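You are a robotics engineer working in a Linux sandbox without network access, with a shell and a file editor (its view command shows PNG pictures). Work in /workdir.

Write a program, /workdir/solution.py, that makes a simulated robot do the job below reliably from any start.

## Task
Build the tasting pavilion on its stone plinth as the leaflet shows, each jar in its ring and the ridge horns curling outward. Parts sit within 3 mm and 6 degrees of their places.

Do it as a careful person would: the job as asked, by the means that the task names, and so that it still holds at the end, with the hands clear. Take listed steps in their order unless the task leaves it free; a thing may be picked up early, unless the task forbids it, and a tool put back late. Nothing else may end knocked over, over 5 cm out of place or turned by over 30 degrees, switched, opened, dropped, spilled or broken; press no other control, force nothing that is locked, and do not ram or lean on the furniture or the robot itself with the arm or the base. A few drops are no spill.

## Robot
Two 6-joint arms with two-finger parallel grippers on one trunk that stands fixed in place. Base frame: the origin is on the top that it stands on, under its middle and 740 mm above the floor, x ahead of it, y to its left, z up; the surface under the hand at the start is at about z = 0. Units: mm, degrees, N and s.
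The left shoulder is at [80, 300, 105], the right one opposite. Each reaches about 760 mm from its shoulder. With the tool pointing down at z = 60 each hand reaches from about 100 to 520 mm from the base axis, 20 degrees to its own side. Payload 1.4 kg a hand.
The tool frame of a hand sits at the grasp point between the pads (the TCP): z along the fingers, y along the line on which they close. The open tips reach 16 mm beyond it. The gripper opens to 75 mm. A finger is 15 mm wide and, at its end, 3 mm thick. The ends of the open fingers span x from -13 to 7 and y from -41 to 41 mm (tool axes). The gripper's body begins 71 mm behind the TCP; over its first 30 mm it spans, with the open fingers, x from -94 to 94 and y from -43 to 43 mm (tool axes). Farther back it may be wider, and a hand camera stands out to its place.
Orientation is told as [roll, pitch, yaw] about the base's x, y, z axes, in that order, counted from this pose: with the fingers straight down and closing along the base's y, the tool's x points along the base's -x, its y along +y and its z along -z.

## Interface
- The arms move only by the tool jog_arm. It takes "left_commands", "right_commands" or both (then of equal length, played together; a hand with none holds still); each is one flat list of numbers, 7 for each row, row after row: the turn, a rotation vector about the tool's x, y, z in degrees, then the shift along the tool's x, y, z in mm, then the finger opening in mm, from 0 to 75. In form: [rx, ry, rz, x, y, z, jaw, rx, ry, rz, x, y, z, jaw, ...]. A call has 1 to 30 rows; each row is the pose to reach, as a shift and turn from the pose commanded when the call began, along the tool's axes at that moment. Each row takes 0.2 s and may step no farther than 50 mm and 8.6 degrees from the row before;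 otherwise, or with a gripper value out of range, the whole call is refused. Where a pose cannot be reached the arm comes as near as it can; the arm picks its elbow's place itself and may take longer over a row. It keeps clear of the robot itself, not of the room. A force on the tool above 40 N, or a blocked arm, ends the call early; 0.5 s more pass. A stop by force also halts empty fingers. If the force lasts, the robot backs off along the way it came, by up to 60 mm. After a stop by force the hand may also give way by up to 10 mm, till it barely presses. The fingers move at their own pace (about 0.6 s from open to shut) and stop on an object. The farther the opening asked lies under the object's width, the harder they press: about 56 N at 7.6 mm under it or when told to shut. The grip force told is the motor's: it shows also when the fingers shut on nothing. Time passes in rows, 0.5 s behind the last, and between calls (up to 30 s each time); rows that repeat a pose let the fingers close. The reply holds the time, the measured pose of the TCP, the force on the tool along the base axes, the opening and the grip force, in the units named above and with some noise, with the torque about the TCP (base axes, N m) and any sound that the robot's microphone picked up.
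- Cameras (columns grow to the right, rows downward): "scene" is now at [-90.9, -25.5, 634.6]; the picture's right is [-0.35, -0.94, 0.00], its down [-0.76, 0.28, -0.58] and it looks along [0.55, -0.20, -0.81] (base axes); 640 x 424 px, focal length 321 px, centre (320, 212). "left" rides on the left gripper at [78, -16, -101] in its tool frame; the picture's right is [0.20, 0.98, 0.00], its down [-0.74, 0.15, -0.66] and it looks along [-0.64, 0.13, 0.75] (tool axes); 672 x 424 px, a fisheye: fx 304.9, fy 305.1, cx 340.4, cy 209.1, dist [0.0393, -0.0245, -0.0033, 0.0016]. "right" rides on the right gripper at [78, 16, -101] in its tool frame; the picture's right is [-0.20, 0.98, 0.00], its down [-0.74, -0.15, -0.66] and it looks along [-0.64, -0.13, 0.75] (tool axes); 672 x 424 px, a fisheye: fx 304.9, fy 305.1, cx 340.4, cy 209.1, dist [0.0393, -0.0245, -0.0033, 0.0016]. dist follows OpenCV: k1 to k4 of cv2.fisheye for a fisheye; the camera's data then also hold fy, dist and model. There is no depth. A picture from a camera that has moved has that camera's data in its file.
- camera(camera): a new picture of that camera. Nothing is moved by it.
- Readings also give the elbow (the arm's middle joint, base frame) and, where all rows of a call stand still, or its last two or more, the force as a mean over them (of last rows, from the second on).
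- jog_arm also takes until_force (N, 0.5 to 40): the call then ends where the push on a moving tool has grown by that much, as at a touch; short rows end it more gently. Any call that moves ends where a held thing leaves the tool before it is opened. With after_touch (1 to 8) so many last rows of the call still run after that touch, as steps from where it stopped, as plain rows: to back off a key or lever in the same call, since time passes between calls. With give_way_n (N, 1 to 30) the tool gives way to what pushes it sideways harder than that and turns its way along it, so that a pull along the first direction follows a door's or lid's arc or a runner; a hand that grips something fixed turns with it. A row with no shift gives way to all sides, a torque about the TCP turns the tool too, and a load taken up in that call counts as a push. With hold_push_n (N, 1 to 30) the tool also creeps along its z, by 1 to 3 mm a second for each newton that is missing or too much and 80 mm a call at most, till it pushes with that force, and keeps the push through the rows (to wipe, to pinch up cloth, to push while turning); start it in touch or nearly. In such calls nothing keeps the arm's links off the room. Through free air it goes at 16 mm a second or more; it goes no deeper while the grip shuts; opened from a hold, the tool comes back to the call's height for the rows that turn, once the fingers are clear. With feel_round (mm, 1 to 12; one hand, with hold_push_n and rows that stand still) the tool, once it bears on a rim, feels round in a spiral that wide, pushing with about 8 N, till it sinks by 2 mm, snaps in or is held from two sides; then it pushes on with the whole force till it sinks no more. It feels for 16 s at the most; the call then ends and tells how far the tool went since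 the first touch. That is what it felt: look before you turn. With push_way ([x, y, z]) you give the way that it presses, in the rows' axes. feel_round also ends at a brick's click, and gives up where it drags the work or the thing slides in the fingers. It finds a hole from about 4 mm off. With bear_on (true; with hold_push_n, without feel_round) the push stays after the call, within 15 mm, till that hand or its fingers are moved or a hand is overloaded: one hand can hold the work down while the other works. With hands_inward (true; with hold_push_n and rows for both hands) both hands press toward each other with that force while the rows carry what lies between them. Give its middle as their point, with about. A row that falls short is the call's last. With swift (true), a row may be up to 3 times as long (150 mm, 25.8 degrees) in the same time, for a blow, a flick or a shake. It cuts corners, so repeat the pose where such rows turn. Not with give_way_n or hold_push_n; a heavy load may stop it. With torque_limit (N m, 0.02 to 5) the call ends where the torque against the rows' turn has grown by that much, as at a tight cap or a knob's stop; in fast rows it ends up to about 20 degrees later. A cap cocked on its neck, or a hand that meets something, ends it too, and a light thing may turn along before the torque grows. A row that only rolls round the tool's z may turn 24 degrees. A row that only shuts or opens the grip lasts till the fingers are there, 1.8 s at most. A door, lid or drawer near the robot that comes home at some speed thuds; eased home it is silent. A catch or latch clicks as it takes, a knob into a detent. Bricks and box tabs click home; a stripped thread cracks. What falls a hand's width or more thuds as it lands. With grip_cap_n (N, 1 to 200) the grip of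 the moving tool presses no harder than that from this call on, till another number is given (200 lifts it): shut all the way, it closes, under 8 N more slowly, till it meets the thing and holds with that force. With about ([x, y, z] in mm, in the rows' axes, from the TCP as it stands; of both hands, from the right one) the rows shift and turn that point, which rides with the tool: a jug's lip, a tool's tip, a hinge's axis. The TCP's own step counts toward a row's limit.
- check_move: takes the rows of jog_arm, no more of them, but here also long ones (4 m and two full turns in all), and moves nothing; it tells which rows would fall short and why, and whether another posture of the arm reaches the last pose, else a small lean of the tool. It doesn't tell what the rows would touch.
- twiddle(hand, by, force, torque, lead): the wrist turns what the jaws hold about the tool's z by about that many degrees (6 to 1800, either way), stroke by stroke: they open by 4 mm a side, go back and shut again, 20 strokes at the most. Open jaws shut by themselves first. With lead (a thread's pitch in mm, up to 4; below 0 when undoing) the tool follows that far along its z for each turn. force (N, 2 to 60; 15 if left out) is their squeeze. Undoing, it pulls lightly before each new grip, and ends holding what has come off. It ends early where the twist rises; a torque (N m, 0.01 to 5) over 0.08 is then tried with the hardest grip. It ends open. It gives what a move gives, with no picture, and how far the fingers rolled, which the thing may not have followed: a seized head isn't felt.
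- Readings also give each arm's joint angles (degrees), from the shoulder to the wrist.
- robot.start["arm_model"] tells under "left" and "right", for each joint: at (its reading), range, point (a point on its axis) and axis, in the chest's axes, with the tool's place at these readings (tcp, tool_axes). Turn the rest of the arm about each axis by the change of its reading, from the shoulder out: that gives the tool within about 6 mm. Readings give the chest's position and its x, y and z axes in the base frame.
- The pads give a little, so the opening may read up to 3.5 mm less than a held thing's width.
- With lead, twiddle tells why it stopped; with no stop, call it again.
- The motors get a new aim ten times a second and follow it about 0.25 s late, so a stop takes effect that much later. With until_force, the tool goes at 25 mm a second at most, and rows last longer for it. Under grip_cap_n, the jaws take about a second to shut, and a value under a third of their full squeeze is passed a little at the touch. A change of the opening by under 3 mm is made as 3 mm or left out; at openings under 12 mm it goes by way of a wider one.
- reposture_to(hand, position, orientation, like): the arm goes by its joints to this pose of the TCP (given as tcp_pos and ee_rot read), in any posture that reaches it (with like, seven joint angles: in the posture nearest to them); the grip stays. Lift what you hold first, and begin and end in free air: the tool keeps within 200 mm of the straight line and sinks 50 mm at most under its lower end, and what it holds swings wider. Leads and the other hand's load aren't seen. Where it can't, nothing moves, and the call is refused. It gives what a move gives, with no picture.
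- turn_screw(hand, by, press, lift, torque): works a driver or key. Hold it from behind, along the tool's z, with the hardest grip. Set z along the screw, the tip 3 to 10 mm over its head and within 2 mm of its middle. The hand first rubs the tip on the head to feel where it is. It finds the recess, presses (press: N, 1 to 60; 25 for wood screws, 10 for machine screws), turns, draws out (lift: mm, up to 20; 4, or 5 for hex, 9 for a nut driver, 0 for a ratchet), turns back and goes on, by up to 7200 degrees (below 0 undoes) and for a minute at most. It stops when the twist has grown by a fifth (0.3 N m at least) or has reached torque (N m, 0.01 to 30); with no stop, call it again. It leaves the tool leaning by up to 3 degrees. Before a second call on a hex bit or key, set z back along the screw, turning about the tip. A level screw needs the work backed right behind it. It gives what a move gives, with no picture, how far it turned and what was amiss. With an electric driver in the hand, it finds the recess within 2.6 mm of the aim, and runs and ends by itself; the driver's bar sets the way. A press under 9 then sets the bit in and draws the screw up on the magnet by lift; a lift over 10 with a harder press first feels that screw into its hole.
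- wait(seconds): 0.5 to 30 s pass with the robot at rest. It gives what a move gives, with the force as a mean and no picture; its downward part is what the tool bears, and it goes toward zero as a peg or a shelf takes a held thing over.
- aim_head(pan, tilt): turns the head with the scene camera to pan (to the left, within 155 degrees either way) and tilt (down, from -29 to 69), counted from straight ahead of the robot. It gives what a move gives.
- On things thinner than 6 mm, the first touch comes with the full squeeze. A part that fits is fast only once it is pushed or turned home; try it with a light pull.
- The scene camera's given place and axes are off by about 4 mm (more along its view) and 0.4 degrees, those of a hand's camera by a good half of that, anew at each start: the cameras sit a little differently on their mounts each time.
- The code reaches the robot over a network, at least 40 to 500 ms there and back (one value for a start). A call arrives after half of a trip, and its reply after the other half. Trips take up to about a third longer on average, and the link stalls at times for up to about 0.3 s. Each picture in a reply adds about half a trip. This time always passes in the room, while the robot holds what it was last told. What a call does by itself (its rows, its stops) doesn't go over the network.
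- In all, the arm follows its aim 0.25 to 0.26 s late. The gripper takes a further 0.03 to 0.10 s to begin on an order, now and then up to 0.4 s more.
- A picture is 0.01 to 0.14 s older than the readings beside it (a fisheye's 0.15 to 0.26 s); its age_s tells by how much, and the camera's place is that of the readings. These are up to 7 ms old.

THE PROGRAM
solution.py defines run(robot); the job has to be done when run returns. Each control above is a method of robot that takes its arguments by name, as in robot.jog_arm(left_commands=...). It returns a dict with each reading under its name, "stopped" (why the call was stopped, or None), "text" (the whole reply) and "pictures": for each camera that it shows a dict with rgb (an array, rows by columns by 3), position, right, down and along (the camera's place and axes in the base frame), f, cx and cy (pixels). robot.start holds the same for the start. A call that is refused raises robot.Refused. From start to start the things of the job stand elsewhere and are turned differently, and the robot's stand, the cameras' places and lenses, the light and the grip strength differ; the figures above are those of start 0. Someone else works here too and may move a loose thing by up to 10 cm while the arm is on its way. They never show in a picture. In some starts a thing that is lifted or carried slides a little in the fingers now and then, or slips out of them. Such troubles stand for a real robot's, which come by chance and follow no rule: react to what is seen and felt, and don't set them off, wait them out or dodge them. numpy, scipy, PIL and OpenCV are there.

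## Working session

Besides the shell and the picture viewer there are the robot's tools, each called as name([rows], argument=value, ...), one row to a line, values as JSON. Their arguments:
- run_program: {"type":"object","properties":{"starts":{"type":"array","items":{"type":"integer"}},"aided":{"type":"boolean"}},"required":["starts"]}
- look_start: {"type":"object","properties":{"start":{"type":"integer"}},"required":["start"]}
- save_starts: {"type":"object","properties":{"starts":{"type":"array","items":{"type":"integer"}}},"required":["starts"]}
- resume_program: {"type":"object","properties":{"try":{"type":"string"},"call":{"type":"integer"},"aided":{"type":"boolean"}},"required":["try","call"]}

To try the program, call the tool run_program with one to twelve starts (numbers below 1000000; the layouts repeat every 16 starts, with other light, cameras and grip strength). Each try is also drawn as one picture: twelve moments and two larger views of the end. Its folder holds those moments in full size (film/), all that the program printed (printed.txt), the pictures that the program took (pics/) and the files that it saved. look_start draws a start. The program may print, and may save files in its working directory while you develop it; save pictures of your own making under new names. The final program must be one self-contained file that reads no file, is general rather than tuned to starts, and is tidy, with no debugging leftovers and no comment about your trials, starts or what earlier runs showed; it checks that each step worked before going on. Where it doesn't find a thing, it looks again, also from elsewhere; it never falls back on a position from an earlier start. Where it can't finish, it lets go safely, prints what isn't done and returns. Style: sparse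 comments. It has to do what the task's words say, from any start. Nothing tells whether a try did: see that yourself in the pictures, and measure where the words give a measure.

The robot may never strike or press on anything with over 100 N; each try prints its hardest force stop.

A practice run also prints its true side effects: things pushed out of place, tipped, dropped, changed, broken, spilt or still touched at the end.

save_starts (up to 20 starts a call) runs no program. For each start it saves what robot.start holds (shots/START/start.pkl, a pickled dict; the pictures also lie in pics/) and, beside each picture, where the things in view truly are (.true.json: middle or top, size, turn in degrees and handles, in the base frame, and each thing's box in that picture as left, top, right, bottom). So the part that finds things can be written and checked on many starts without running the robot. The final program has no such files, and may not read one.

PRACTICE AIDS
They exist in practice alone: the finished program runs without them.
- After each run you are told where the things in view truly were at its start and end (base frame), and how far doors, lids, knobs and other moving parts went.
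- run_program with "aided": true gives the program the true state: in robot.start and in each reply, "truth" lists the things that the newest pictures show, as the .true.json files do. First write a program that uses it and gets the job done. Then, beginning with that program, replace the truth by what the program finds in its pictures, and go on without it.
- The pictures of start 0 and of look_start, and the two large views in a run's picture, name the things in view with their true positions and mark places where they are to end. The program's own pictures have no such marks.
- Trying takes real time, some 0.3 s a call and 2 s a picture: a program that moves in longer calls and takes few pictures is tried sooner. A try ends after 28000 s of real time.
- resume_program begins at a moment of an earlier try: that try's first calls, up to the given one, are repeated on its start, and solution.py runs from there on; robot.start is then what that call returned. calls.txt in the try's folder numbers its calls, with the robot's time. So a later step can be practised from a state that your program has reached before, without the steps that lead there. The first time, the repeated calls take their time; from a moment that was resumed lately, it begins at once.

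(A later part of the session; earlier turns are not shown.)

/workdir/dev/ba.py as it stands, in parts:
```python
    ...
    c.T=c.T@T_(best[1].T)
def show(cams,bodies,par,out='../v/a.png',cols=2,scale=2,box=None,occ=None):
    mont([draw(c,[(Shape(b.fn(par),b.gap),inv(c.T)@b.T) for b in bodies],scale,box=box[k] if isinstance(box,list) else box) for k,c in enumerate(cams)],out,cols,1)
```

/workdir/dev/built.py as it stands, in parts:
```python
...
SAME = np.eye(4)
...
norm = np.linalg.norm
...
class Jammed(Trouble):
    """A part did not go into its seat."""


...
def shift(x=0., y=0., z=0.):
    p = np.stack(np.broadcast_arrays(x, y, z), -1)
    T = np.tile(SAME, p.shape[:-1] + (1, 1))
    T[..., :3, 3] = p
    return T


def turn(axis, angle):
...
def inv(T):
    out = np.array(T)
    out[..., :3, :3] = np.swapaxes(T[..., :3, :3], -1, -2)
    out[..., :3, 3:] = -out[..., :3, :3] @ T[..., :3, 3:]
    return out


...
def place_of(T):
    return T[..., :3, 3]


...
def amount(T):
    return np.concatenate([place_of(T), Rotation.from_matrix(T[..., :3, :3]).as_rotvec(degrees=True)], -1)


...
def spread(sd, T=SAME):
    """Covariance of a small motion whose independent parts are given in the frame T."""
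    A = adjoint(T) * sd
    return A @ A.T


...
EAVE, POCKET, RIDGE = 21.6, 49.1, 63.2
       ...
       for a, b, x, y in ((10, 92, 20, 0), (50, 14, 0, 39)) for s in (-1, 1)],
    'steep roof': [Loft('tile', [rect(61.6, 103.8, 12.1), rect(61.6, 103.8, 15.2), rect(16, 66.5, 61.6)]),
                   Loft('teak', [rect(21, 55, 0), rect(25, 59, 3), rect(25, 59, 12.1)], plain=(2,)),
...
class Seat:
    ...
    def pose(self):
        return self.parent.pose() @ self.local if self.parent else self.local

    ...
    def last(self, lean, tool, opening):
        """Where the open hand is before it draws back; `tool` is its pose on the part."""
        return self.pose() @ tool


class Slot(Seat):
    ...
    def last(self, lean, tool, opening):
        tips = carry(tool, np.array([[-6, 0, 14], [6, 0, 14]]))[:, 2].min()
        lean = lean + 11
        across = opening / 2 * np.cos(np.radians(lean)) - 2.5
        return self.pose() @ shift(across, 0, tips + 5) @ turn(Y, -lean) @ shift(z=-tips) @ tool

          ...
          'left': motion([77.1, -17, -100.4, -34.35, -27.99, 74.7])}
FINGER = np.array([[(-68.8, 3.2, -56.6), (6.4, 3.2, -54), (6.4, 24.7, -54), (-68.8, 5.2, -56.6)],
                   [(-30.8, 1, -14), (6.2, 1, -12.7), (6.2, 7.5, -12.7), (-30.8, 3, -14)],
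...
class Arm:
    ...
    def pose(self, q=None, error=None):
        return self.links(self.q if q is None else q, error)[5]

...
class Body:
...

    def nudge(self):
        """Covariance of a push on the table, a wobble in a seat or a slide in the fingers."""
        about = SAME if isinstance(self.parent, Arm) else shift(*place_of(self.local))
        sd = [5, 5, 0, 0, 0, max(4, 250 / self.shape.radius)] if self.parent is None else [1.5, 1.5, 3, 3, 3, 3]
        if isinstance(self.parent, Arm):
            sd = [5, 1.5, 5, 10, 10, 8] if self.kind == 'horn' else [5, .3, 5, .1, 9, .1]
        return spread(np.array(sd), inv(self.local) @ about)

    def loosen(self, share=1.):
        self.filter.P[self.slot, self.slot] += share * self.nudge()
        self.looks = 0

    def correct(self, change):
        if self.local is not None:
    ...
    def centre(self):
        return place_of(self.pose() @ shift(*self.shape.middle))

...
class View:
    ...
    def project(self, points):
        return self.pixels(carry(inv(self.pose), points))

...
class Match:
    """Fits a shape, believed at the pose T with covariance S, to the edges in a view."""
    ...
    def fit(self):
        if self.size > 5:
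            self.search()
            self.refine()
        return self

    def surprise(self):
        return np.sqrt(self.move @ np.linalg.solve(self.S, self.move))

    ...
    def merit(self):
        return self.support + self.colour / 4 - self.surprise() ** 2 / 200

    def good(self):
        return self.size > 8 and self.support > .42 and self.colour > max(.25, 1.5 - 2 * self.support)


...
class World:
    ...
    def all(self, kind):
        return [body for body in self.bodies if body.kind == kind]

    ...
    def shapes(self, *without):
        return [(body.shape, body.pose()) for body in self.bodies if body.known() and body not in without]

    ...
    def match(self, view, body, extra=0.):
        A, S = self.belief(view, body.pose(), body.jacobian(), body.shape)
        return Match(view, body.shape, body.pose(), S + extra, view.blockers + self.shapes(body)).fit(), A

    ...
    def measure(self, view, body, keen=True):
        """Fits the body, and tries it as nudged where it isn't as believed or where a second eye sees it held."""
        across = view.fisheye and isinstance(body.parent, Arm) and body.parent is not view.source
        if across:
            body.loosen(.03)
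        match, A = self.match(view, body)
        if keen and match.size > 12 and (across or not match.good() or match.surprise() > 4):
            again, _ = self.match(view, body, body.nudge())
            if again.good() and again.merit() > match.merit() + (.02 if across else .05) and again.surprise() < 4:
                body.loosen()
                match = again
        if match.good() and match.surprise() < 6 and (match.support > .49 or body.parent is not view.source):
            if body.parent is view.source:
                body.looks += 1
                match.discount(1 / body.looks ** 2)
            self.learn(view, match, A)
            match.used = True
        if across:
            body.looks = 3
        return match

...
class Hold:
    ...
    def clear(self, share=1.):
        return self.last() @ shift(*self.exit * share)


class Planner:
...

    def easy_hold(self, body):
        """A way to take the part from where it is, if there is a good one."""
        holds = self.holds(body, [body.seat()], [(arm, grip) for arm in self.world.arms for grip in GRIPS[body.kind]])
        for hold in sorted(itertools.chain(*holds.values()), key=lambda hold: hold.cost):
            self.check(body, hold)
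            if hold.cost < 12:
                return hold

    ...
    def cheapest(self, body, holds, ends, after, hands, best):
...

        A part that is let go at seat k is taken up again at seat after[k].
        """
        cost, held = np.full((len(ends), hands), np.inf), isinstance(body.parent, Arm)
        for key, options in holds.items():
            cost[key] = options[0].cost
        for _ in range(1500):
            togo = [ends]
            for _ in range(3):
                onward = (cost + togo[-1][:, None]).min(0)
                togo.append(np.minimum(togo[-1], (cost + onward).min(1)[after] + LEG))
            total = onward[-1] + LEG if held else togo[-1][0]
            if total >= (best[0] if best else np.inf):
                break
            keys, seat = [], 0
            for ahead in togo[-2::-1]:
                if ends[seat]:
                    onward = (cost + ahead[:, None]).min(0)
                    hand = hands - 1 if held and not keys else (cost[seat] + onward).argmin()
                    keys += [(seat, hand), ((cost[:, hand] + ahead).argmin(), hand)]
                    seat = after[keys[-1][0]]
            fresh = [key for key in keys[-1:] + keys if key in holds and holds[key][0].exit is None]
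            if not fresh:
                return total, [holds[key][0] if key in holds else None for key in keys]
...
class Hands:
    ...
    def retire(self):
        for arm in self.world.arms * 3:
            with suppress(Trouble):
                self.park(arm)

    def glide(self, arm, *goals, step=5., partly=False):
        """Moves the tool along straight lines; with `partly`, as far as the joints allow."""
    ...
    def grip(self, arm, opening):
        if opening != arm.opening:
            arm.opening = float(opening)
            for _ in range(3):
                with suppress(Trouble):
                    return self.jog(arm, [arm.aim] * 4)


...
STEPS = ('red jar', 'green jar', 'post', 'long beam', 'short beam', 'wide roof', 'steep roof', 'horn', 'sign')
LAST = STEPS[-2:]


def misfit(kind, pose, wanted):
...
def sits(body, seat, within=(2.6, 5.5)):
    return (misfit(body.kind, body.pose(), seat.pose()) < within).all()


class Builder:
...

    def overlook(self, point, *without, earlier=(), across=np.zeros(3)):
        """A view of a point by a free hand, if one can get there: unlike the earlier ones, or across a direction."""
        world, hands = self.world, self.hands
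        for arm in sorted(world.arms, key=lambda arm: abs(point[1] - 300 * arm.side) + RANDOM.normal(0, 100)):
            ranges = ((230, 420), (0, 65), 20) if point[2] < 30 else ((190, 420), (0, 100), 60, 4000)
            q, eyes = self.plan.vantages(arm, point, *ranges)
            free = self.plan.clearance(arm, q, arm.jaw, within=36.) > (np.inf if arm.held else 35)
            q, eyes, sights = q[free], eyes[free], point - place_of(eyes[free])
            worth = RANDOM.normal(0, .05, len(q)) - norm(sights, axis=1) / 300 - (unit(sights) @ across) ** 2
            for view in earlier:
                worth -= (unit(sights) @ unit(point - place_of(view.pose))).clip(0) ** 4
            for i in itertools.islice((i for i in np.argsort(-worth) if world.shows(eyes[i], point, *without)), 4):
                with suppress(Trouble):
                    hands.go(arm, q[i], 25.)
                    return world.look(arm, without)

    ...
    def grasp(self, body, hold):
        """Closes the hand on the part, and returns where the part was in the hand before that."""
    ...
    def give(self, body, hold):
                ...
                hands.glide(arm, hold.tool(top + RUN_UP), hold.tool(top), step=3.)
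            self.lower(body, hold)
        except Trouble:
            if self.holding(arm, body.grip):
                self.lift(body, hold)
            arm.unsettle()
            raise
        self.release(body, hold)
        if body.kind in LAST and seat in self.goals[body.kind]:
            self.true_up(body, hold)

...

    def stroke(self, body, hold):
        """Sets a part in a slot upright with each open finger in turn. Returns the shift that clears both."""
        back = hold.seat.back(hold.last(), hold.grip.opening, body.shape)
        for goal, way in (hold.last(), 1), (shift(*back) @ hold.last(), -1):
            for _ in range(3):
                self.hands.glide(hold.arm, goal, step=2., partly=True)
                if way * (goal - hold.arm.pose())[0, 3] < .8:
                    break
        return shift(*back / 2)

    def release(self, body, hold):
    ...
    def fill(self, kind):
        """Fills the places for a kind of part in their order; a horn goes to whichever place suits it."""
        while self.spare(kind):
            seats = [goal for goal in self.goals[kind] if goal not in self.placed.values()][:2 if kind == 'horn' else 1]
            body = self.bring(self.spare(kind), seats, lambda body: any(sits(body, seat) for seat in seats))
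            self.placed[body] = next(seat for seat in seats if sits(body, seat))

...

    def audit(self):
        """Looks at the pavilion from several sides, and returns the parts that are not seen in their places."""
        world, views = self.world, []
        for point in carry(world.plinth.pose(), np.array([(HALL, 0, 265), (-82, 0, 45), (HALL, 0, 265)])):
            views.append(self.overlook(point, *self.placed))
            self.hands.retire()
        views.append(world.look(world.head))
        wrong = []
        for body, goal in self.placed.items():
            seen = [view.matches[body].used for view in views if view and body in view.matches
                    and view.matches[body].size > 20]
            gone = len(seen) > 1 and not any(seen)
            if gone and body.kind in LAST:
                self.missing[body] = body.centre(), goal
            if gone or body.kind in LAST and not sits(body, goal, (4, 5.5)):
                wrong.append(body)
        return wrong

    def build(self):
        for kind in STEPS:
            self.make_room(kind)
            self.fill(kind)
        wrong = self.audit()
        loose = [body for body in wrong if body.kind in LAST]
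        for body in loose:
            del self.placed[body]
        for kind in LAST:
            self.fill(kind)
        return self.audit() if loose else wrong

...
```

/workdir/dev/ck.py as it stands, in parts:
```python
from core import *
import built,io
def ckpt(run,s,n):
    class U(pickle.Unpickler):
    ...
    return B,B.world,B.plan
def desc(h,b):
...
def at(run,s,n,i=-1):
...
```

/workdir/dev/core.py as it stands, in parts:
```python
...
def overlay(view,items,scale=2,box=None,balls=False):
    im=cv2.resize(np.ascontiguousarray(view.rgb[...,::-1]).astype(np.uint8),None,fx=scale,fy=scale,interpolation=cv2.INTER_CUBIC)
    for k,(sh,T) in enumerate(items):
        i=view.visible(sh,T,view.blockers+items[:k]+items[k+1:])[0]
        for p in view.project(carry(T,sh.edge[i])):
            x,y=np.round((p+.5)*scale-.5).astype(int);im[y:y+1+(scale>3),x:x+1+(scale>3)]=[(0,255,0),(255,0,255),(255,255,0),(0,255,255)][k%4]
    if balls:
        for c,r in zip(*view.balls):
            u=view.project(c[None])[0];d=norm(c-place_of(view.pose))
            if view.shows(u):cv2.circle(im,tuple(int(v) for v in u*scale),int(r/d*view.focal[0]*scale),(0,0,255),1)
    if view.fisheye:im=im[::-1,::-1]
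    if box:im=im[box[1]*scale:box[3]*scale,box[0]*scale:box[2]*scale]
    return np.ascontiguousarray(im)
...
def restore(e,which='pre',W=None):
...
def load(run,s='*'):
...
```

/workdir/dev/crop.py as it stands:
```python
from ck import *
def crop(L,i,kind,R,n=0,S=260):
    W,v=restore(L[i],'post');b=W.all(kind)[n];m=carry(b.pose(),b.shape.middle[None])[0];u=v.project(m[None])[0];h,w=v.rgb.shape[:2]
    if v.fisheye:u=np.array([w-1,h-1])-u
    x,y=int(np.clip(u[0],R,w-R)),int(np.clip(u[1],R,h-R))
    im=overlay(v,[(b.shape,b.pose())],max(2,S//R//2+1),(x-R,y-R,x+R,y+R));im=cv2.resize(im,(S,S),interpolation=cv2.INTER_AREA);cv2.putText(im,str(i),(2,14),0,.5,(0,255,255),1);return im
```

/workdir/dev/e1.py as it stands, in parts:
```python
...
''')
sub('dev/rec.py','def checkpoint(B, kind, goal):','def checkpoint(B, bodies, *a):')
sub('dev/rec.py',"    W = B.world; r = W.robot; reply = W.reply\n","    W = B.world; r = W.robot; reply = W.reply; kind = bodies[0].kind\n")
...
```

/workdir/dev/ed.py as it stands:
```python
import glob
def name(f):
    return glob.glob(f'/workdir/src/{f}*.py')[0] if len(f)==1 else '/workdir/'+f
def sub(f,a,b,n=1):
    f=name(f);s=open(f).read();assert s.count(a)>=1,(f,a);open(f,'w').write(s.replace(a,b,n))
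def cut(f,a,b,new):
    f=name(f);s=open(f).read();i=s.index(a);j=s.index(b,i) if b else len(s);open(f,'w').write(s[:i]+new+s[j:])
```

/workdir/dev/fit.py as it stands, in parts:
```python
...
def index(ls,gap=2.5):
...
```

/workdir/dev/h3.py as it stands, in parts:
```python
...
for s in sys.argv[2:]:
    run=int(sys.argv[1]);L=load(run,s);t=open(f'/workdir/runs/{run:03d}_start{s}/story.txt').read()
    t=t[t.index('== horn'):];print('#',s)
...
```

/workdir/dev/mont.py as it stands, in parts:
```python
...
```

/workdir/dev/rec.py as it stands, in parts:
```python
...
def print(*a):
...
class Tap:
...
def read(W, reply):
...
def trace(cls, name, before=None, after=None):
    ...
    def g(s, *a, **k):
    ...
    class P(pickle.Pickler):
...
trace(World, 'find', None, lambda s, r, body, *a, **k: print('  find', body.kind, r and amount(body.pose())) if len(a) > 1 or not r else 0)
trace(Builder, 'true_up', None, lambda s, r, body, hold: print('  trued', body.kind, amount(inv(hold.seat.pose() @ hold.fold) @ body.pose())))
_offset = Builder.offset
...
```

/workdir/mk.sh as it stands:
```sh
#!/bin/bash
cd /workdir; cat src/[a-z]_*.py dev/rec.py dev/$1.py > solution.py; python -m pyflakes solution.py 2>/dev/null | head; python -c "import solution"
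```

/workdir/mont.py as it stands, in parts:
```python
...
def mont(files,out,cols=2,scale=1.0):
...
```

```bash
cd /workdir/dev && python - <<'E'
from ed import *
sub('h','''earlier=(), across=np.zeros(3)):''','''arms=(), earlier=(), across=np.zeros(3)):''')
sub('h','''        for arm in sorted(world.arms, key=lambda arm: abs(point[1]''','''        for arm in arms or sorted(world.arms, key=lambda arm: abs(point[1]''')
cut('h','''        if body.kind in LAST and seat in self.goals''','''    def stroke''','''        for _ in range(3):
            if isinstance(seat, Slot) and body not in self.missing and not sits(body, seat, STRAIGHT):
                print(f'the {body.kind} leans; setting it straight')
                hands.grip(arm, hold.grip.opening + 16)
                hands.glide(arm, hold.clear(.3), shift(z=2) @ hold.last(), step=3.)
                self.release(body, hold)

''')
sub('h','LAST = STEPS[-2:]\n','LAST = STEPS[-2:]\nSTRAIGHT = (np.inf, 3.7)\n')
sub('h','''    def audit(self):''','''    def turn_back(self, body):
        """Turns a part in its seat without lifting it."""
        seat, hold = self.placed[body], self.plan.easy_hold(body, 25.)
        if hold:
            twist = body.pose() @ turn(Z, -1.3 * amount(inv(seat.pose()) @ body.pose())[5]) @ inv(body.pose())
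            self.grasp(body, hold)
            with suppress(Trouble):
                self.hands.glide(hold.arm, twist @ hold.arm.pose(), step=3., partly=True)
            hold.seat = seat
            self.release(body, hold)

    def true_horns(self):
        """A horn can turn in its socket as it is let go, which shows only in a view along the ridge."""
        world, horns = self.world, self.world.all('horn')
        for _ in range(3):
            for arm in world.arms:
                for body in horns:
                    self.overlook(body.centre(), *horns, arms=[arm], across=body.pose()[:3, 0])
                self.hands.retire()
            askew = [body for body in horns if not sits(body, self.placed[body], STRAIGHT)]
            if not askew:
                return
            for body in askew:
                print('a horn is askew; setting it straight')
                with suppress(Trouble):
                    self.turn_back(body)
            self.hands.retire()

    def audit(self):''')
sub('h','''            self.fill(kind)
        wrong = self.audit()''','''            self.fill(kind)
            if kind == 'horn':
                self.true_horns()
        wrong = self.audit()''')
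sub('h','views.append(self.overlook(point, *self.placed))','views.append(self.overlook(point, *self.placed, across=np.array([point[2] > 100, 0, 0])))')
sub('f','def easy_hold(self, body):','def easy_hold(self, body, limit=12.):')
sub('f','if hold.cost < 12:','if hold.cost < limit:')
sub('dev/rec.py',"""trace(Builder, 'true_up', None, lambda s, r, body, hold: print('  trued', body.kind, amount(inv(hold.seat.pose() @ hold.fold) @ body.pose())))""",
"""for name in 'true_horns', 'audit': trace(Builder, name, None, lambda s, r: print('  trued', *[amount(inv(g.pose()) @ b.pose()) for b, g in s.placed.items() if b.kind == 'horn']))""")
E
cat > h4.py <<'E'
from ck import *
import glob,re
for run,s in (25,37),(26,40),(26,42),(26,47):
    L=load(run,str(s));t=open(f'/workdir/runs/{run:03d}_start{s}/story.txt').read()
    blk=[b for b in t.split('== ')[1:] if b.startswith('horn') and 'did not go' in b][0];print('#',s)
    for l in blk[blk.index('  took'):].split('\n'):
        if l.startswith('      off'):print(l[10:].replace('side ','').replace('up ',''),end='; ')
        elif l.startswith('    look'):
            j=int(l.split()[1]);bs=L[j]['post']['bodies'];R=[b[1] for b in bs if b[0]=='steep roof'][0];H=[b for b in bs if b[0]=='horn' and b[2] in('left','right')]
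            if not H or L[j]['cam']=='scene':continue
            T=min((R@turn(Z,a)@shift(0,-24,RIDGE) for a in (0,180)),key=lambda T:norm(place_of(T)-place_of(H[0][1])))
            pre=[b for b in L[j]['pre']['bodies'] if b[0]=='horn' and b[2] in('left','right')][0];Rp=[b[1] for b in L[j]['pre']['bodies'] if b[0]=='steep roof'][0]
            d=amount(inv(inv(Rp)@pre[1])@inv(R)@H[0][1])
            print(j,L[j]['cam'][0],re.findall(r'horn\S*',l)[0],d.round(1))
        elif 'again' in l:print('JAM')
E
python h4.py
```

```text
# 37
195 r horn(55,0.72,0.87,0.4) [ 0.3  0.2  0.1  0.1  0.5 -0.1]
196 r horn(55,0.72,0.88,0.3) [ 0.1  0.1 -0.3 -0.2 -0.2 -0. ]
198 r horn(55,0.71,0.89,0.1) [-0.1  0.1  0.  -0.  -0.2  0. ]
199 l horn(41,0.75,0.86,0.7) [-0.8 -3.  -0.7 -4.9  0.9 -4.1]
h15.0: 4.56 15.91; h15.0: 0.74 15.54; h15.0: 0.50 15.59; h7.1: 0.75 10.32; h7.1: 2.21 9.89; h-0.8: 2.69 9.50; h-0.8: 2.41 9.14; h0.0: 2.41 9.14; h0.0: 0.45 9.75; h0.0: 3.42 26.73; JAM
200 r horn(55,0.73,0.88,1.4) [ 0.7  2.3  0.7  4.7 -1.   4.2]
201 r horn(55,0.73,0.87,0.3) [ 0.  -0.7 -0.  -0.   0.  -0.1]
203 r horn(55,0.70,0.88,0.2) [ 0.2 -0.2 -0.1  0.   0.1  0.1]
204 l horn(29,0.75,0.81,0.8) [-1.  -0.3 -0.2 -0.6  0.6  0.2]
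h15.0: 1.15 16.76; h15.0: 0.14 14.87; h7.1: 0.80 8.68; h-0.8: 2.25 7.75; h-0.8: 0.94 -0.25; h0.0: 0.94 -0.25; h0.0: 0.94 -0.25; 205 r horn(40,0.69,0.92,0.5) [-0.3 -1.   0.2  0.2 -0.1  0.3]
h0.0: 0.42 0.19; h0.0: 0.42 0.19; # 40
187 r horn(54,0.73,0.88,0.7) [-0.   0.5  0.1  0.1  0.2  0. ]
188 r horn(54,0.71,0.89,0.3) [ 0.   0.2 -0.3 -0.  -0.2 -0. ]
190 r horn(54,0.65,0.89,0.2) [ 0.6 -1.2 -0.2  0.1 -0.4 -0.2]
191 l horn(45,0.70,0.91,0.7) [ 1.1 -3.2 -0.5 -5.4 -0.7  1.4]
h15.0: 3.96 17.23; h15.0: 1.94 14.02; h15.0: 1.69 14.11; h15.0: 1.49 16.94; h15.0: 0.33 15.17; h7.1: 0.92 10.91; h7.1: 2.93 10.72; h7.1: 1.82 10.52; h0.0: 1.82 10.52; h0.0: 2.20 14.28; h0.0: 2.34 30.08; JAM
192 r horn(55,0.72,0.91,1.4) [-1.3  3.6  0.9  5.6  0.5 -1. ]
193 r horn(54,0.72,0.89,0.8) [ 0.2 -0.1 -0.2  0.1  0.2  0.3]
195 r horn(54,0.73,0.89,0.3) [-0.   0.  -0.1  0.1  0.1  0.1]
196 l horn(33,0.72,0.86,0.9) [-0.6 -2.8 -1.2 -5.1  0.8 -6.5]
h15.0: 3.81 16.34; h15.0: 0.74 14.07; h15.0: 1.09 15.94; h15.0: 0.84 14.78; h15.0: 0.26 15.47; h7.1: 0.06 10.34; h7.1: 3.12 9.94; h-0.8: 3.50 9.69; h-0.8: 3.10 9.19; h0.0: 3.10 9.19; h0.0: 1.62 10.12; h0.0: 4.76 25.57; JAM
197 r horn(59,0.73,0.87,1.4) [-0.8  2.4  1.3  3.9  0.1  5. ]
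198 r horn(59,0.72,0.87,0.5) [ 0.4 -0.6 -0.   0.1 -0.1 -0.2]
200 r horn(59,0.70,0.87,0.1) [-0.2  0.1 -0.1  0.1  0.1  0.1]
201 l horn(45,0.73,0.84,1.2) [ 0.2  0.2 -0.6 -0.4 -0.5  1.1]
h15.0: 0.39 16.32; h7.1: 0.83 7.93; h-0.8: 0.46 0.55; h0.0: 0.46 0.55; h0.0: 0.47 -0.16; 202 r horn(43,0.72,0.93,0.7) [ 0.2 -0.1  0.4 -0.2  0.   0.1]
h0.0: 0.48 0.06; h0.0: 0.48 0.06; # 42
195 r horn(55,0.69,0.80,0.6) [-0.1  0.5  0.1 -0.  -0.   0.1]
196 r horn(55,0.67,0.88,0.5) [ 0.3 -0.5 -0.2 -0.1  0.  -0.2]
198 r horn(55,0.67,0.87,0.3) [ 0.1 -0.   0.  -0.  -0.  -0. ]
199 l horn(32,0.72,0.90,0.6) [-0.  -3.9 -0.6 -5.6  0.2 -0.9]
h15.0: 3.68 19.53; h15.0: 0.90 14.73; h15.0: 0.41 13.16; h7.1: 1.53 10.43; h7.1: 2.47 10.26; h-0.8: 2.46 10.04; h-0.8: 3.81 10.08; h0.0: 3.81 10.08; h0.0: 0.95 10.23; h0.0: 3.76 25.03; JAM
200 r horn(55,0.70,0.85,1.3) [ 0.6  3.8  0.7  5.  -1.4  2.2]
201 r horn(56,0.66,0.86,0.6) [ 0.  -0.7  0.2  0.   0.  -0.2]
203 r horn(54,0.67,0.86,0.3) [-0.4  0.4 -0.2  0.1  0.2  0. ]
204 l horn(35,0.75,0.84,0.9) [-0.6 -0.9  0.  -1.1  0.4  0.3]
h15.0: 1.08 17.91; h15.0: 1.49 14.70; h15.0: 1.14 14.55; h15.0: 0.74 16.26; h15.0: 0.56 14.40; h15.0: 2.24 15.39; h7.1: 1.54 7.73; h-0.8: 0.67 0.37; h0.0: 0.67 0.37; h0.0: 0.67 0.37; 205 r horn(40,0.66,0.90,0.8) [-0.3  0.3 -0.2  0.7  0.  -0.1]
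h0.0: 0.50 0.37; h0.0: 0.50 0.37; # 47
222 r horn(55,0.72,0.87,1.5) [-0.  -0.1  0.4  0.4  0.   0.4]
223 r horn(55,0.72,0.91,0.8) [ 0.   0.4 -0.1  0.2 -0.1  0.2]
225 r horn(55,0.73,0.90,0.4) [ 0.2 -0.3 -0.2  0.   0.1  0.1]
226 l horn(31,0.72,0.85,0.7) [-0.2 -4.1 -0.6 -6.   0.2 -0.7]
h15.0: 4.12 16.78; h15.0: 0.31 14.63; h7.1: 0.82 9.96; h-0.8: 2.96 9.88; h-0.8: 3.39 9.84; h-0.8: 2.30 9.59; h0.0: 2.30 9.59; h0.0: 2.13 9.93; h0.0: 4.81 24.99; JAM
227 r horn(55,0.73,0.90,1.7) [-0.1  4.3  1.3  6.9 -1.3  3.4]
228 r horn(55,0.71,0.91,0.2) [ 0.1 -0.6  0.1 -0.   0.1 -0.3]
230 r horn(55,0.72,0.91,0.1) [ 0.2 -0.2 -0.1  0.   0.1  0. ]
231 l horn(50,0.73,0.90,1.1) [ 0.4 -0.1 -0.4 -0.2  0.7  1.1]
h15.0: 1.26 18.64; h15.0: 0.69 14.33; h15.0: 0.41 14.51; h7.1: 0.98 7.96; h-0.8: 1.14 0.54; h0.0: 1.14 0.54; h0.0: 0.55 0.39; 232 r horn(40,0.73,0.94,0.3) [ 0.2 -0.6  0.   0.1 -0.1 -0.2]
h0.0: 0.60 0.37; h0.0: 0.60 0.37; 
```

```bash
cd /workdir/dev && cat > h5.py <<'E'
from crop import *
o=[]
for run,s,js in (25,37,(199,204)),(26,40,(191,201)),(26,42,(199,204)),(26,47,(226,231)):
    L=load(run,str(s))
    for j in js:
        n=[b[2] for b in L[j]['post']['bodies'] if b[0]=='horn'].index('right');o.append(crop(L,j,'horn',40,n,320))
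mont(o,'../v/a.png',4)
E
python h5.py
```

```text
(no output)
```

View /workdir/v/a.png

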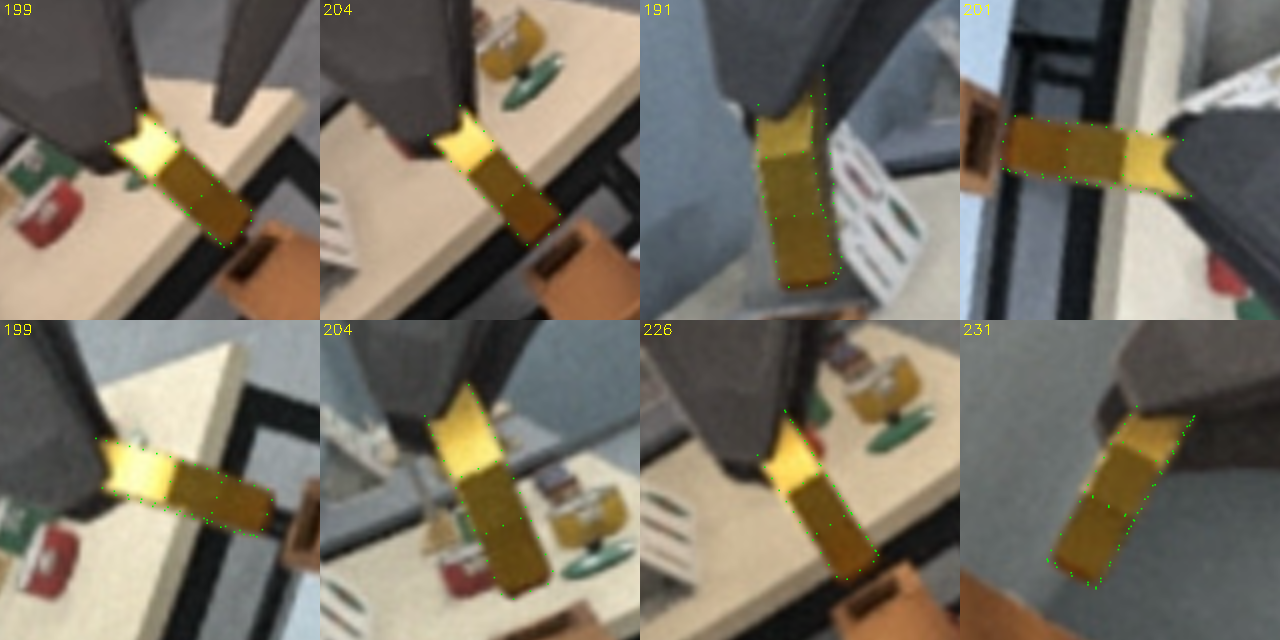

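```bash
cd /workdir/dev && python - <<'E'
from ed import *
cut('c','''    def nudge(self):''','''        self.looks = 0

    def correct''','''    def nudge(self, unseen=False):
        """Covariance of a push on the table, a wobble in a seat or a slide in the fingers.

        With `unseen`, only of a slide that the holding hand's own camera could have missed.
        """
        about = shift(*place_of(self.local))
        sd = [5, 5, 0, 0, 0, max(4, 250 / self.shape.radius)] if self.parent is None else [1.5, 1.5, 3, 3, 3, 3]
        if isinstance(self.parent, Arm):
            about, sd = SIGHT, [5, .3, 5, .1, 9, .1]
            if self.kind == 'horn':
                sd = [5, .3, 5, 6, 10, .5] if unseen else [5, 1.5, 5, 10, 10, 8]
        return spread(np.array(sd), inv(self.local) @ about)

    def loosen(self, share=1., unseen=False):
        self.filter.P[self.slot, self.slot] += share * self.nudge(unseen)
''')
sub('c','FINGER = np.array(','SIGHT = turn(Y, -36)\nFINGER = np.array(')
sub('e','body.loosen(.03)','body.loosen(.03, across)')
sub('e','body.nudge())','body.nudge(across))')
sub('e','body.loosen()','body.loosen(1., across)')
E
cat > h6.py <<'E'
from ck import *
import glob,re
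print(turn(Y,-36)[:3,2])
o={0:[],1:[]}
for d in sorted(glob.glob('/workdir/runs/02[56]*')):
    run,s=int(d.split('/')[-1][:3]),d.split('start')[1];L=load(run,s)
    for j,e in enumerate(L):
        H=[b for b in e['pre']['bodies'] if b[0]=='horn']
        for n,h in enumerate(H):
            if h[2] in('left','right') and e['cam'] not in(h[2],'scene') and 'post' in e:
                W,v=restore(e,'post');b=W.all('horn')[n];b.parent=W.arms[h[2]=='left'];b.local=h[3]
                for u in 0,1:
                    m=Match(v,b.shape,b.pose(),b.nudge(u)+spread(np.repeat([.5,.3],3),SAME),v.blockers+W.shapes(b)).fit();o[u].append(np.r_[m.move,m.support])
for u in 0,1:print(len(o[u]),np.mean(o[u],0),np.std(o[u],0),abs(np.array(o[u])).max(0))
E
python h6.py
```

```text
[-0.59  0.    0.81]
40 [-0.22 -1.2  -0.75 -2.05  0.72 -0.54  0.69] [2.   2.82 1.51 3.52 2.09 3.5  0.06] [ 9.1   8.01  7.03  9.07  5.48 10.95  0.76]
40 [-0.05  0.29 -0.74 -0.02  0.43  0.38  0.68] [2.29 1.37 1.77 1.69 2.09 3.36 0.06] [11.25  4.32  8.31  7.58  6.76  9.65  0.76]
```

```bash
cd /workdir/dev && cat > j2.py <<'E'
from ck import *
import glob,re
run,s,kind=int(sys.argv[1]),sys.argv[2],sys.argv[3]
L=load(run,str(s));t=open(f'/workdir/runs/{run:03d}_start{s}/story.txt').read()
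blk=[b for b in t.split('== ')[1:] if b.startswith(kind) and 'again' in b][0];print('#',s)
blk=blk[:blk.rindex('again')+5]
for l in blk[blk[:blk.index('again')].rindex('  took'):].split('\n'):
    if l.startswith('      off'):print(l[10:].replace('side ','').replace('up ',''),end='; ')
    elif l.startswith('    look'):
        j=int(l.split()[1]);f=lambda w:[inv(L[j][w]['bodies'][0][1])@b[1] for b in L[j][w]['bodies'] if b[0]==kind and b[2] in('left','right')]
        if not f('post') or L[j]['cam']=='scene':continue
        print(j,L[j]['cam'][0],re.findall(kind[:4]+r'\S*',l)[0],amount(inv(f('pre')[0])@f('post')[0]).round(1))
    elif 'again' in l or 'took' in l:print(l[:90])
E
python j2.py 26 47 "short beam"; python j2.py 26 44 "green jar"; python j2.py 25 99 "long beam"
```

```text
# 47
  took short beam 16.7 in hand [ 1.27 -0.    0.43 -0.    0.08 -0.  ]
133 r shor!(132,0.46,0.88,1.1) [-0.7  0.3  1.6  0.2  0.   0.1]
134 r shor(132,0.50,0.91,1.3) [ 0.1 -0.2 -0.5 -0.1 -0.1 -0.2]
136 r shor!(132,0.48,0.89,1.1) [-0.2 -0.1 -0.  -0.1  0.1  0. ]
137 l shor(164,0.66,0.90,0.7) [ 0.   0.1 -0.   0.1 -0.1  0. ]
h16.5: 0.62 19.17; h16.5: 0.34 15.38; h10.7: 0.85 11.84; h5.0: 1.70 11.09; h5.0: 3.62 11.00; h5.0: 3.69 11.02; h0.0: 3.69 11.02; h0.0: 1.84 13.90; h0.0: 3.57 31.54; the short beam did not go in; trying again
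138 r shor(131,0.56,0.91,1.0) [ 0.4  0.  -0.6 -1.1  0.  -0. ]
139 r shor(131,0.50,0.91,0.6) [ 0.1  0.  -0.1 -0.1  0.1 -0. ]
141 r shor(132,0.50,0.90,1.2) [ 0.1 -0.1 -0.   0.   0.   0. ]
142 l shor(162,0.64,0.94,0.9) [-0.   0.2  0.9 -0.2  0.1 -0. ]
h16.5: 0.14 20.54; h10.7: 0.97 11.72; h5.0: 2.07 11.30; h5.0: 5.67 11.28; h5.0: 5.97 11.18; h0.0: 5.97 11.18; h0.0: 3.34 14.73; h0.0: 6.45 28.70; the short beam did not go in; trying again
143 r shor(132,0.52,0.90,0.6) [ 0.1 -1.4 -0.9 -1.1  0.   0.1]
144 r shor!(132,0.48,0.88,1.2) [-0.2 -0.5  0.1 -0.1 -0.   0. ]
the short beam does not lie in the fingers as it did; trying again
# 44
  took green jar 43.1 in hand [-2.02 -0.15 -1.49 -0.18  0.7   0.09]
36 r gree(69,0.63,0.67,0.8) [ 0.1 -0.4 -0.2  0.  -0.2 -0.1]
37 r gree(69,0.63,0.69,0.2) [-0.1  0.2  0.1  0.1 -0.  -0. ]
39 r gree(70,0.63,0.70,0.2) [0.4 0.9 0.  0.  0.  0.3]
40 l gree(31,0.70,1.00,1.5) [-3.2 -1.6 -1.2 -0.7 -1.3  0.8]
h11.0: 4.20 12.41; h11.0: 1.00 12.80; h11.0: 1.33 10.78; h11.0: 1.43 9.60; h11.0: 0.95 10.61; h11.0: 0.83 11.20; h5.1: 1.08 6.12; h-0.8: 2.56 4.84; h-0.8: 4.81 4.92; h-0.8: 4.90 4.87; h0.0: 4.90 4.87; h0.0: 6.32 7.25; h0.0: 6.76 23.91; the green jar did not go in; trying again
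# 99
  took long beam 16.7 in hand [-0.56 -0.03  0.54  0.05  0.35  0.07]
122 l long(70,0.69,1.00,0.4) [ 0.9 -0.3 -0.2  0.   0.   0.1]
123 l long(70,0.72,1.00,0.3) [ 0.7 -0.   0.2 -0.  -0.   0.1]
125 l long(70,0.70,1.00,0.1) [-0.   0.  -0.6  0.   0.1  0.1]
h28.5: 0.51 22.27; h28.5: 1.99 29.51; h28.5: 1.08 30.01; h28.5: 1.04 25.76; h28.5: 1.14 28.96; h28.5: 0.93 29.44; h21.2: 1.11 26.98; h21.2: 3.15 24.08; h13.8: 3.42 25.30; h13.8: 0.71 23.34; h0.0: 0.71 23.34; h0.0: 4.65 26.98; h0.0: 5.19 44.22; the long beam did not go in; trying again
```

```bash
cd /workdir/dev && cat > h5.py <<'E'
from crop import *
L=load(26,'47');o=[]
for j in 134,137,142:
    n=[b[2] for b in L[j]['post']['bodies'] if b[0]=='short beam'].index('right')
    W,v=restore(L[j],'post');b=W.all('short beam')[n];m=b.centre();u=v.project(m[None])[0];h,w=v.rgb.shape[:2];u=np.array([w-1,h-1])-u;R=140
    x,y=int(np.clip(u[0],R,w-R)),int(np.clip(u[1],R,h-R))
    o.append(cv2.resize(overlay(v,[(c.shape,c.pose()) for c in [b]+W.all('post')],2,(x-R,y-R,x+R,y+R)),(480,480),interpolation=cv2.INTER_AREA))
mont(o,'../v/a.png',3)
E
python h5.py; grep "look 13[2-7] " ../runs/026_start47/story.txt
```

```text
    look 132 n375 right shor!(132,0.41,0.87,1.2)
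    look 133 n377 right plin(76,0.77,1.00,2.2) shor!(132,0.46,0.88,1.1)
    look 134 n379 right plin(113,0.75,0.65,2.1) shor(132,0.50,0.91,1.3)
    look 135 n381 scene plin(259,0.75,0.82,0.2) shor(25,0.68,0.78,0.5)
    look 136 n382 right plin(112,0.76,0.89,2.0) shor!(132,0.48,0.89,1.1)
    look 137 n385 left plin(23,0.78,1.00,0.8) shor(164,0.66,0.90,0.7)
```

View /workdir/v/a.png

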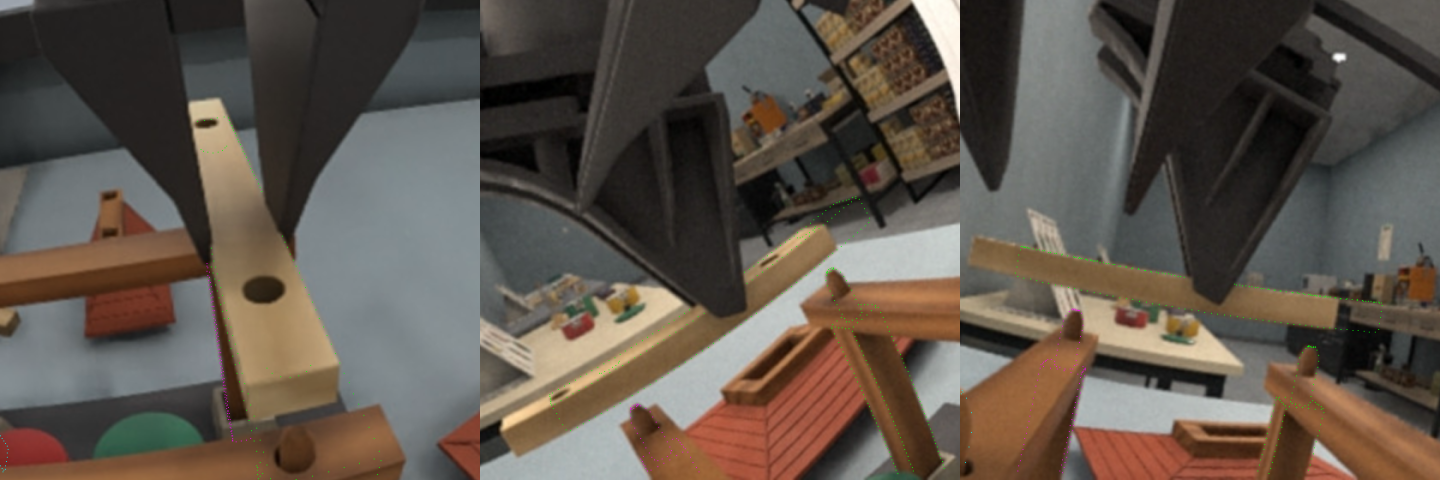

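```bash
cd /workdir/dev && grep -A12 "== short beam n361" ../runs/026_start47/story.txt | cut -c1-150; cat > h5.py <<'E'
from crop import *
L=load(26,'47');o=[]
n=[b[2] for b in L[134]['post']['bodies'] if b[0]=='short beam'].index('right')
for j,R in (128,50),(129,100),(131,180),(132,180):o.append(crop(L,j,'short beam',R,n,360))
mont(o,'../v/a.png',4)
E
sed -i 's/im\[y:y+1+(scale>3),x:x+1+(scale>3)\]/im[y:y+2,x:x+2]/' core.py; python h5.py
```

```text
== short beam n361 t700 real743
    look 128 n362 scene 
  route r20:2@[443.  -1.] r20:0@[ 327. -270.]
    look 129 n367 right shor(115,0.50,0.90,1.0)
    look 130 n369 right shor(167,0.55,0.90,1.3)
    look 131 n371 right shor(176,0.50,0.89,1.3)
      off h0.0: side 0.51 up -0.41
      off h0.0: side 0.64 up 20.56
    look 132 n375 right shor!(132,0.41,0.87,1.2)
  took short beam 16.7 in hand [ 1.27 -0.    0.43 -0.    0.08 -0.  ]
  route - r*:-0@[ 327. -271.]
    look 133 n377 right plin(76,0.77,1.00,2.2) shor!(132,0.46,0.88,1.1)
    look 134 n379 right plin(113,0.75,0.65,2.1) shor(132,0.50,0.91,1.3)
```

View /workdir/v/a.png

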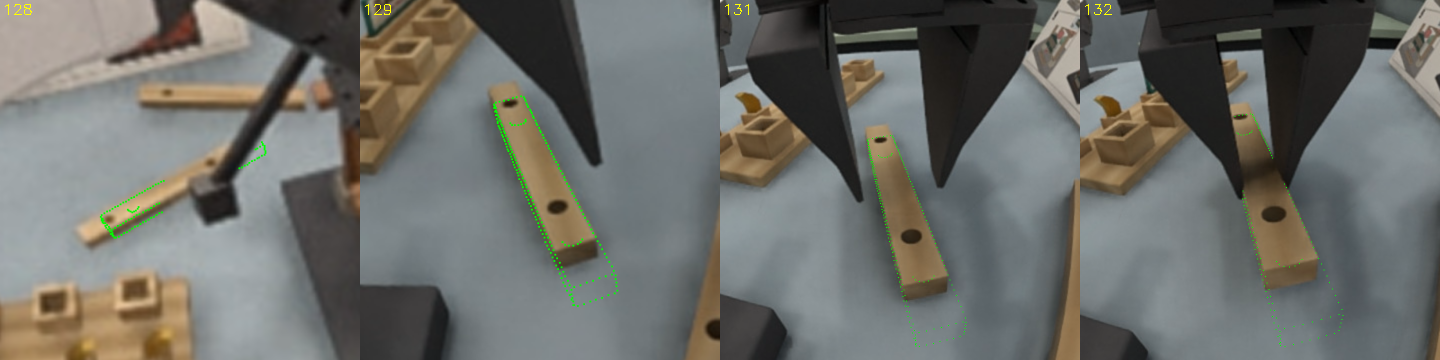

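```bash
cd /workdir/dev && python - <<'E'
from ed import *
sub('c','''        return spread(np.array(sd), inv(self.local) @ about)

    def loosen''','''        lengthwise = 12 if 'beam' in self.kind and self.parent is None else 0
        return spread(np.array(sd), inv(self.local) @ about) + np.diag([0, lengthwise, 0, 0, 0, 0]) ** 2

    def loosen''')
sub('e','''        if keen and match.size > 12 and (across or not match.good() or match.surprise() > 4):
''','''        doubtful = not match.good() or match.surprise() > 4 or 'beam' in body.kind and match.support < .62
        if keen and match.size > 12 and (across or doubtful):
''')
E
cat > h6.py <<'E'
from ck import *
import glob,re
tot=0
for d in sorted(glob.glob('/workdir/runs/026*')):
    run,s=int(d.split('/')[-1][:3]),d.split('start')[1];L=load(run,s);o=[]
    for j,e in enumerate(L[:150]):
        if 'post' not in e:continue
        W,v=restore(e,'post')
        for b,st in zip(W.bodies,e['post']['bodies']):
            if 'beam' not in b.kind or st[2] is not None or b.local is None or v.fisheye and norm(place_of(b.pose())-place_of(v.pose))>520:continue
            S=spread(np.repeat([.5,.3],3),SAME);bl=v.blockers+W.shapes(b)
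            m=Match(v,b.shape,b.pose(),S,bl).fit()
            if m.size>12 and m.support<.62:
                a=Match(v,b.shape,b.pose(),S+b.nudge(),bl).fit();tot+=1
                if a.good() and a.merit()>m.merit()+.05 and a.surprise()<4:o.append('%d%s:%.0f %.2f>%.2f y%.0f'%(j,e['cam'][0],m.size,m.support,a.support,a.move[1]))
    print(s,tot,len(o),o[:8])
E
python h6.py
```

```text
39 1 0 []
40 1 0 []
42 4 0 []
44 4 0 []
45 5 0 []
47 12 7 ['107r:81 0.59>0.74 y21', '108r:28 0.21>0.69 y21', '110r:27 0.20>0.69 y21', '112r:43 0.34>0.44 y12', '129r:115 0.50>0.70 y21', '130r:167 0.55>0.74 y21', '131r:176 0.49>0.69 y21']
```

```bash
cd /workdir && awk 'length>120{print FILENAME":"FNR": "$0}' src/*.py; ./mk.sh full
```

```text
(no output)
```

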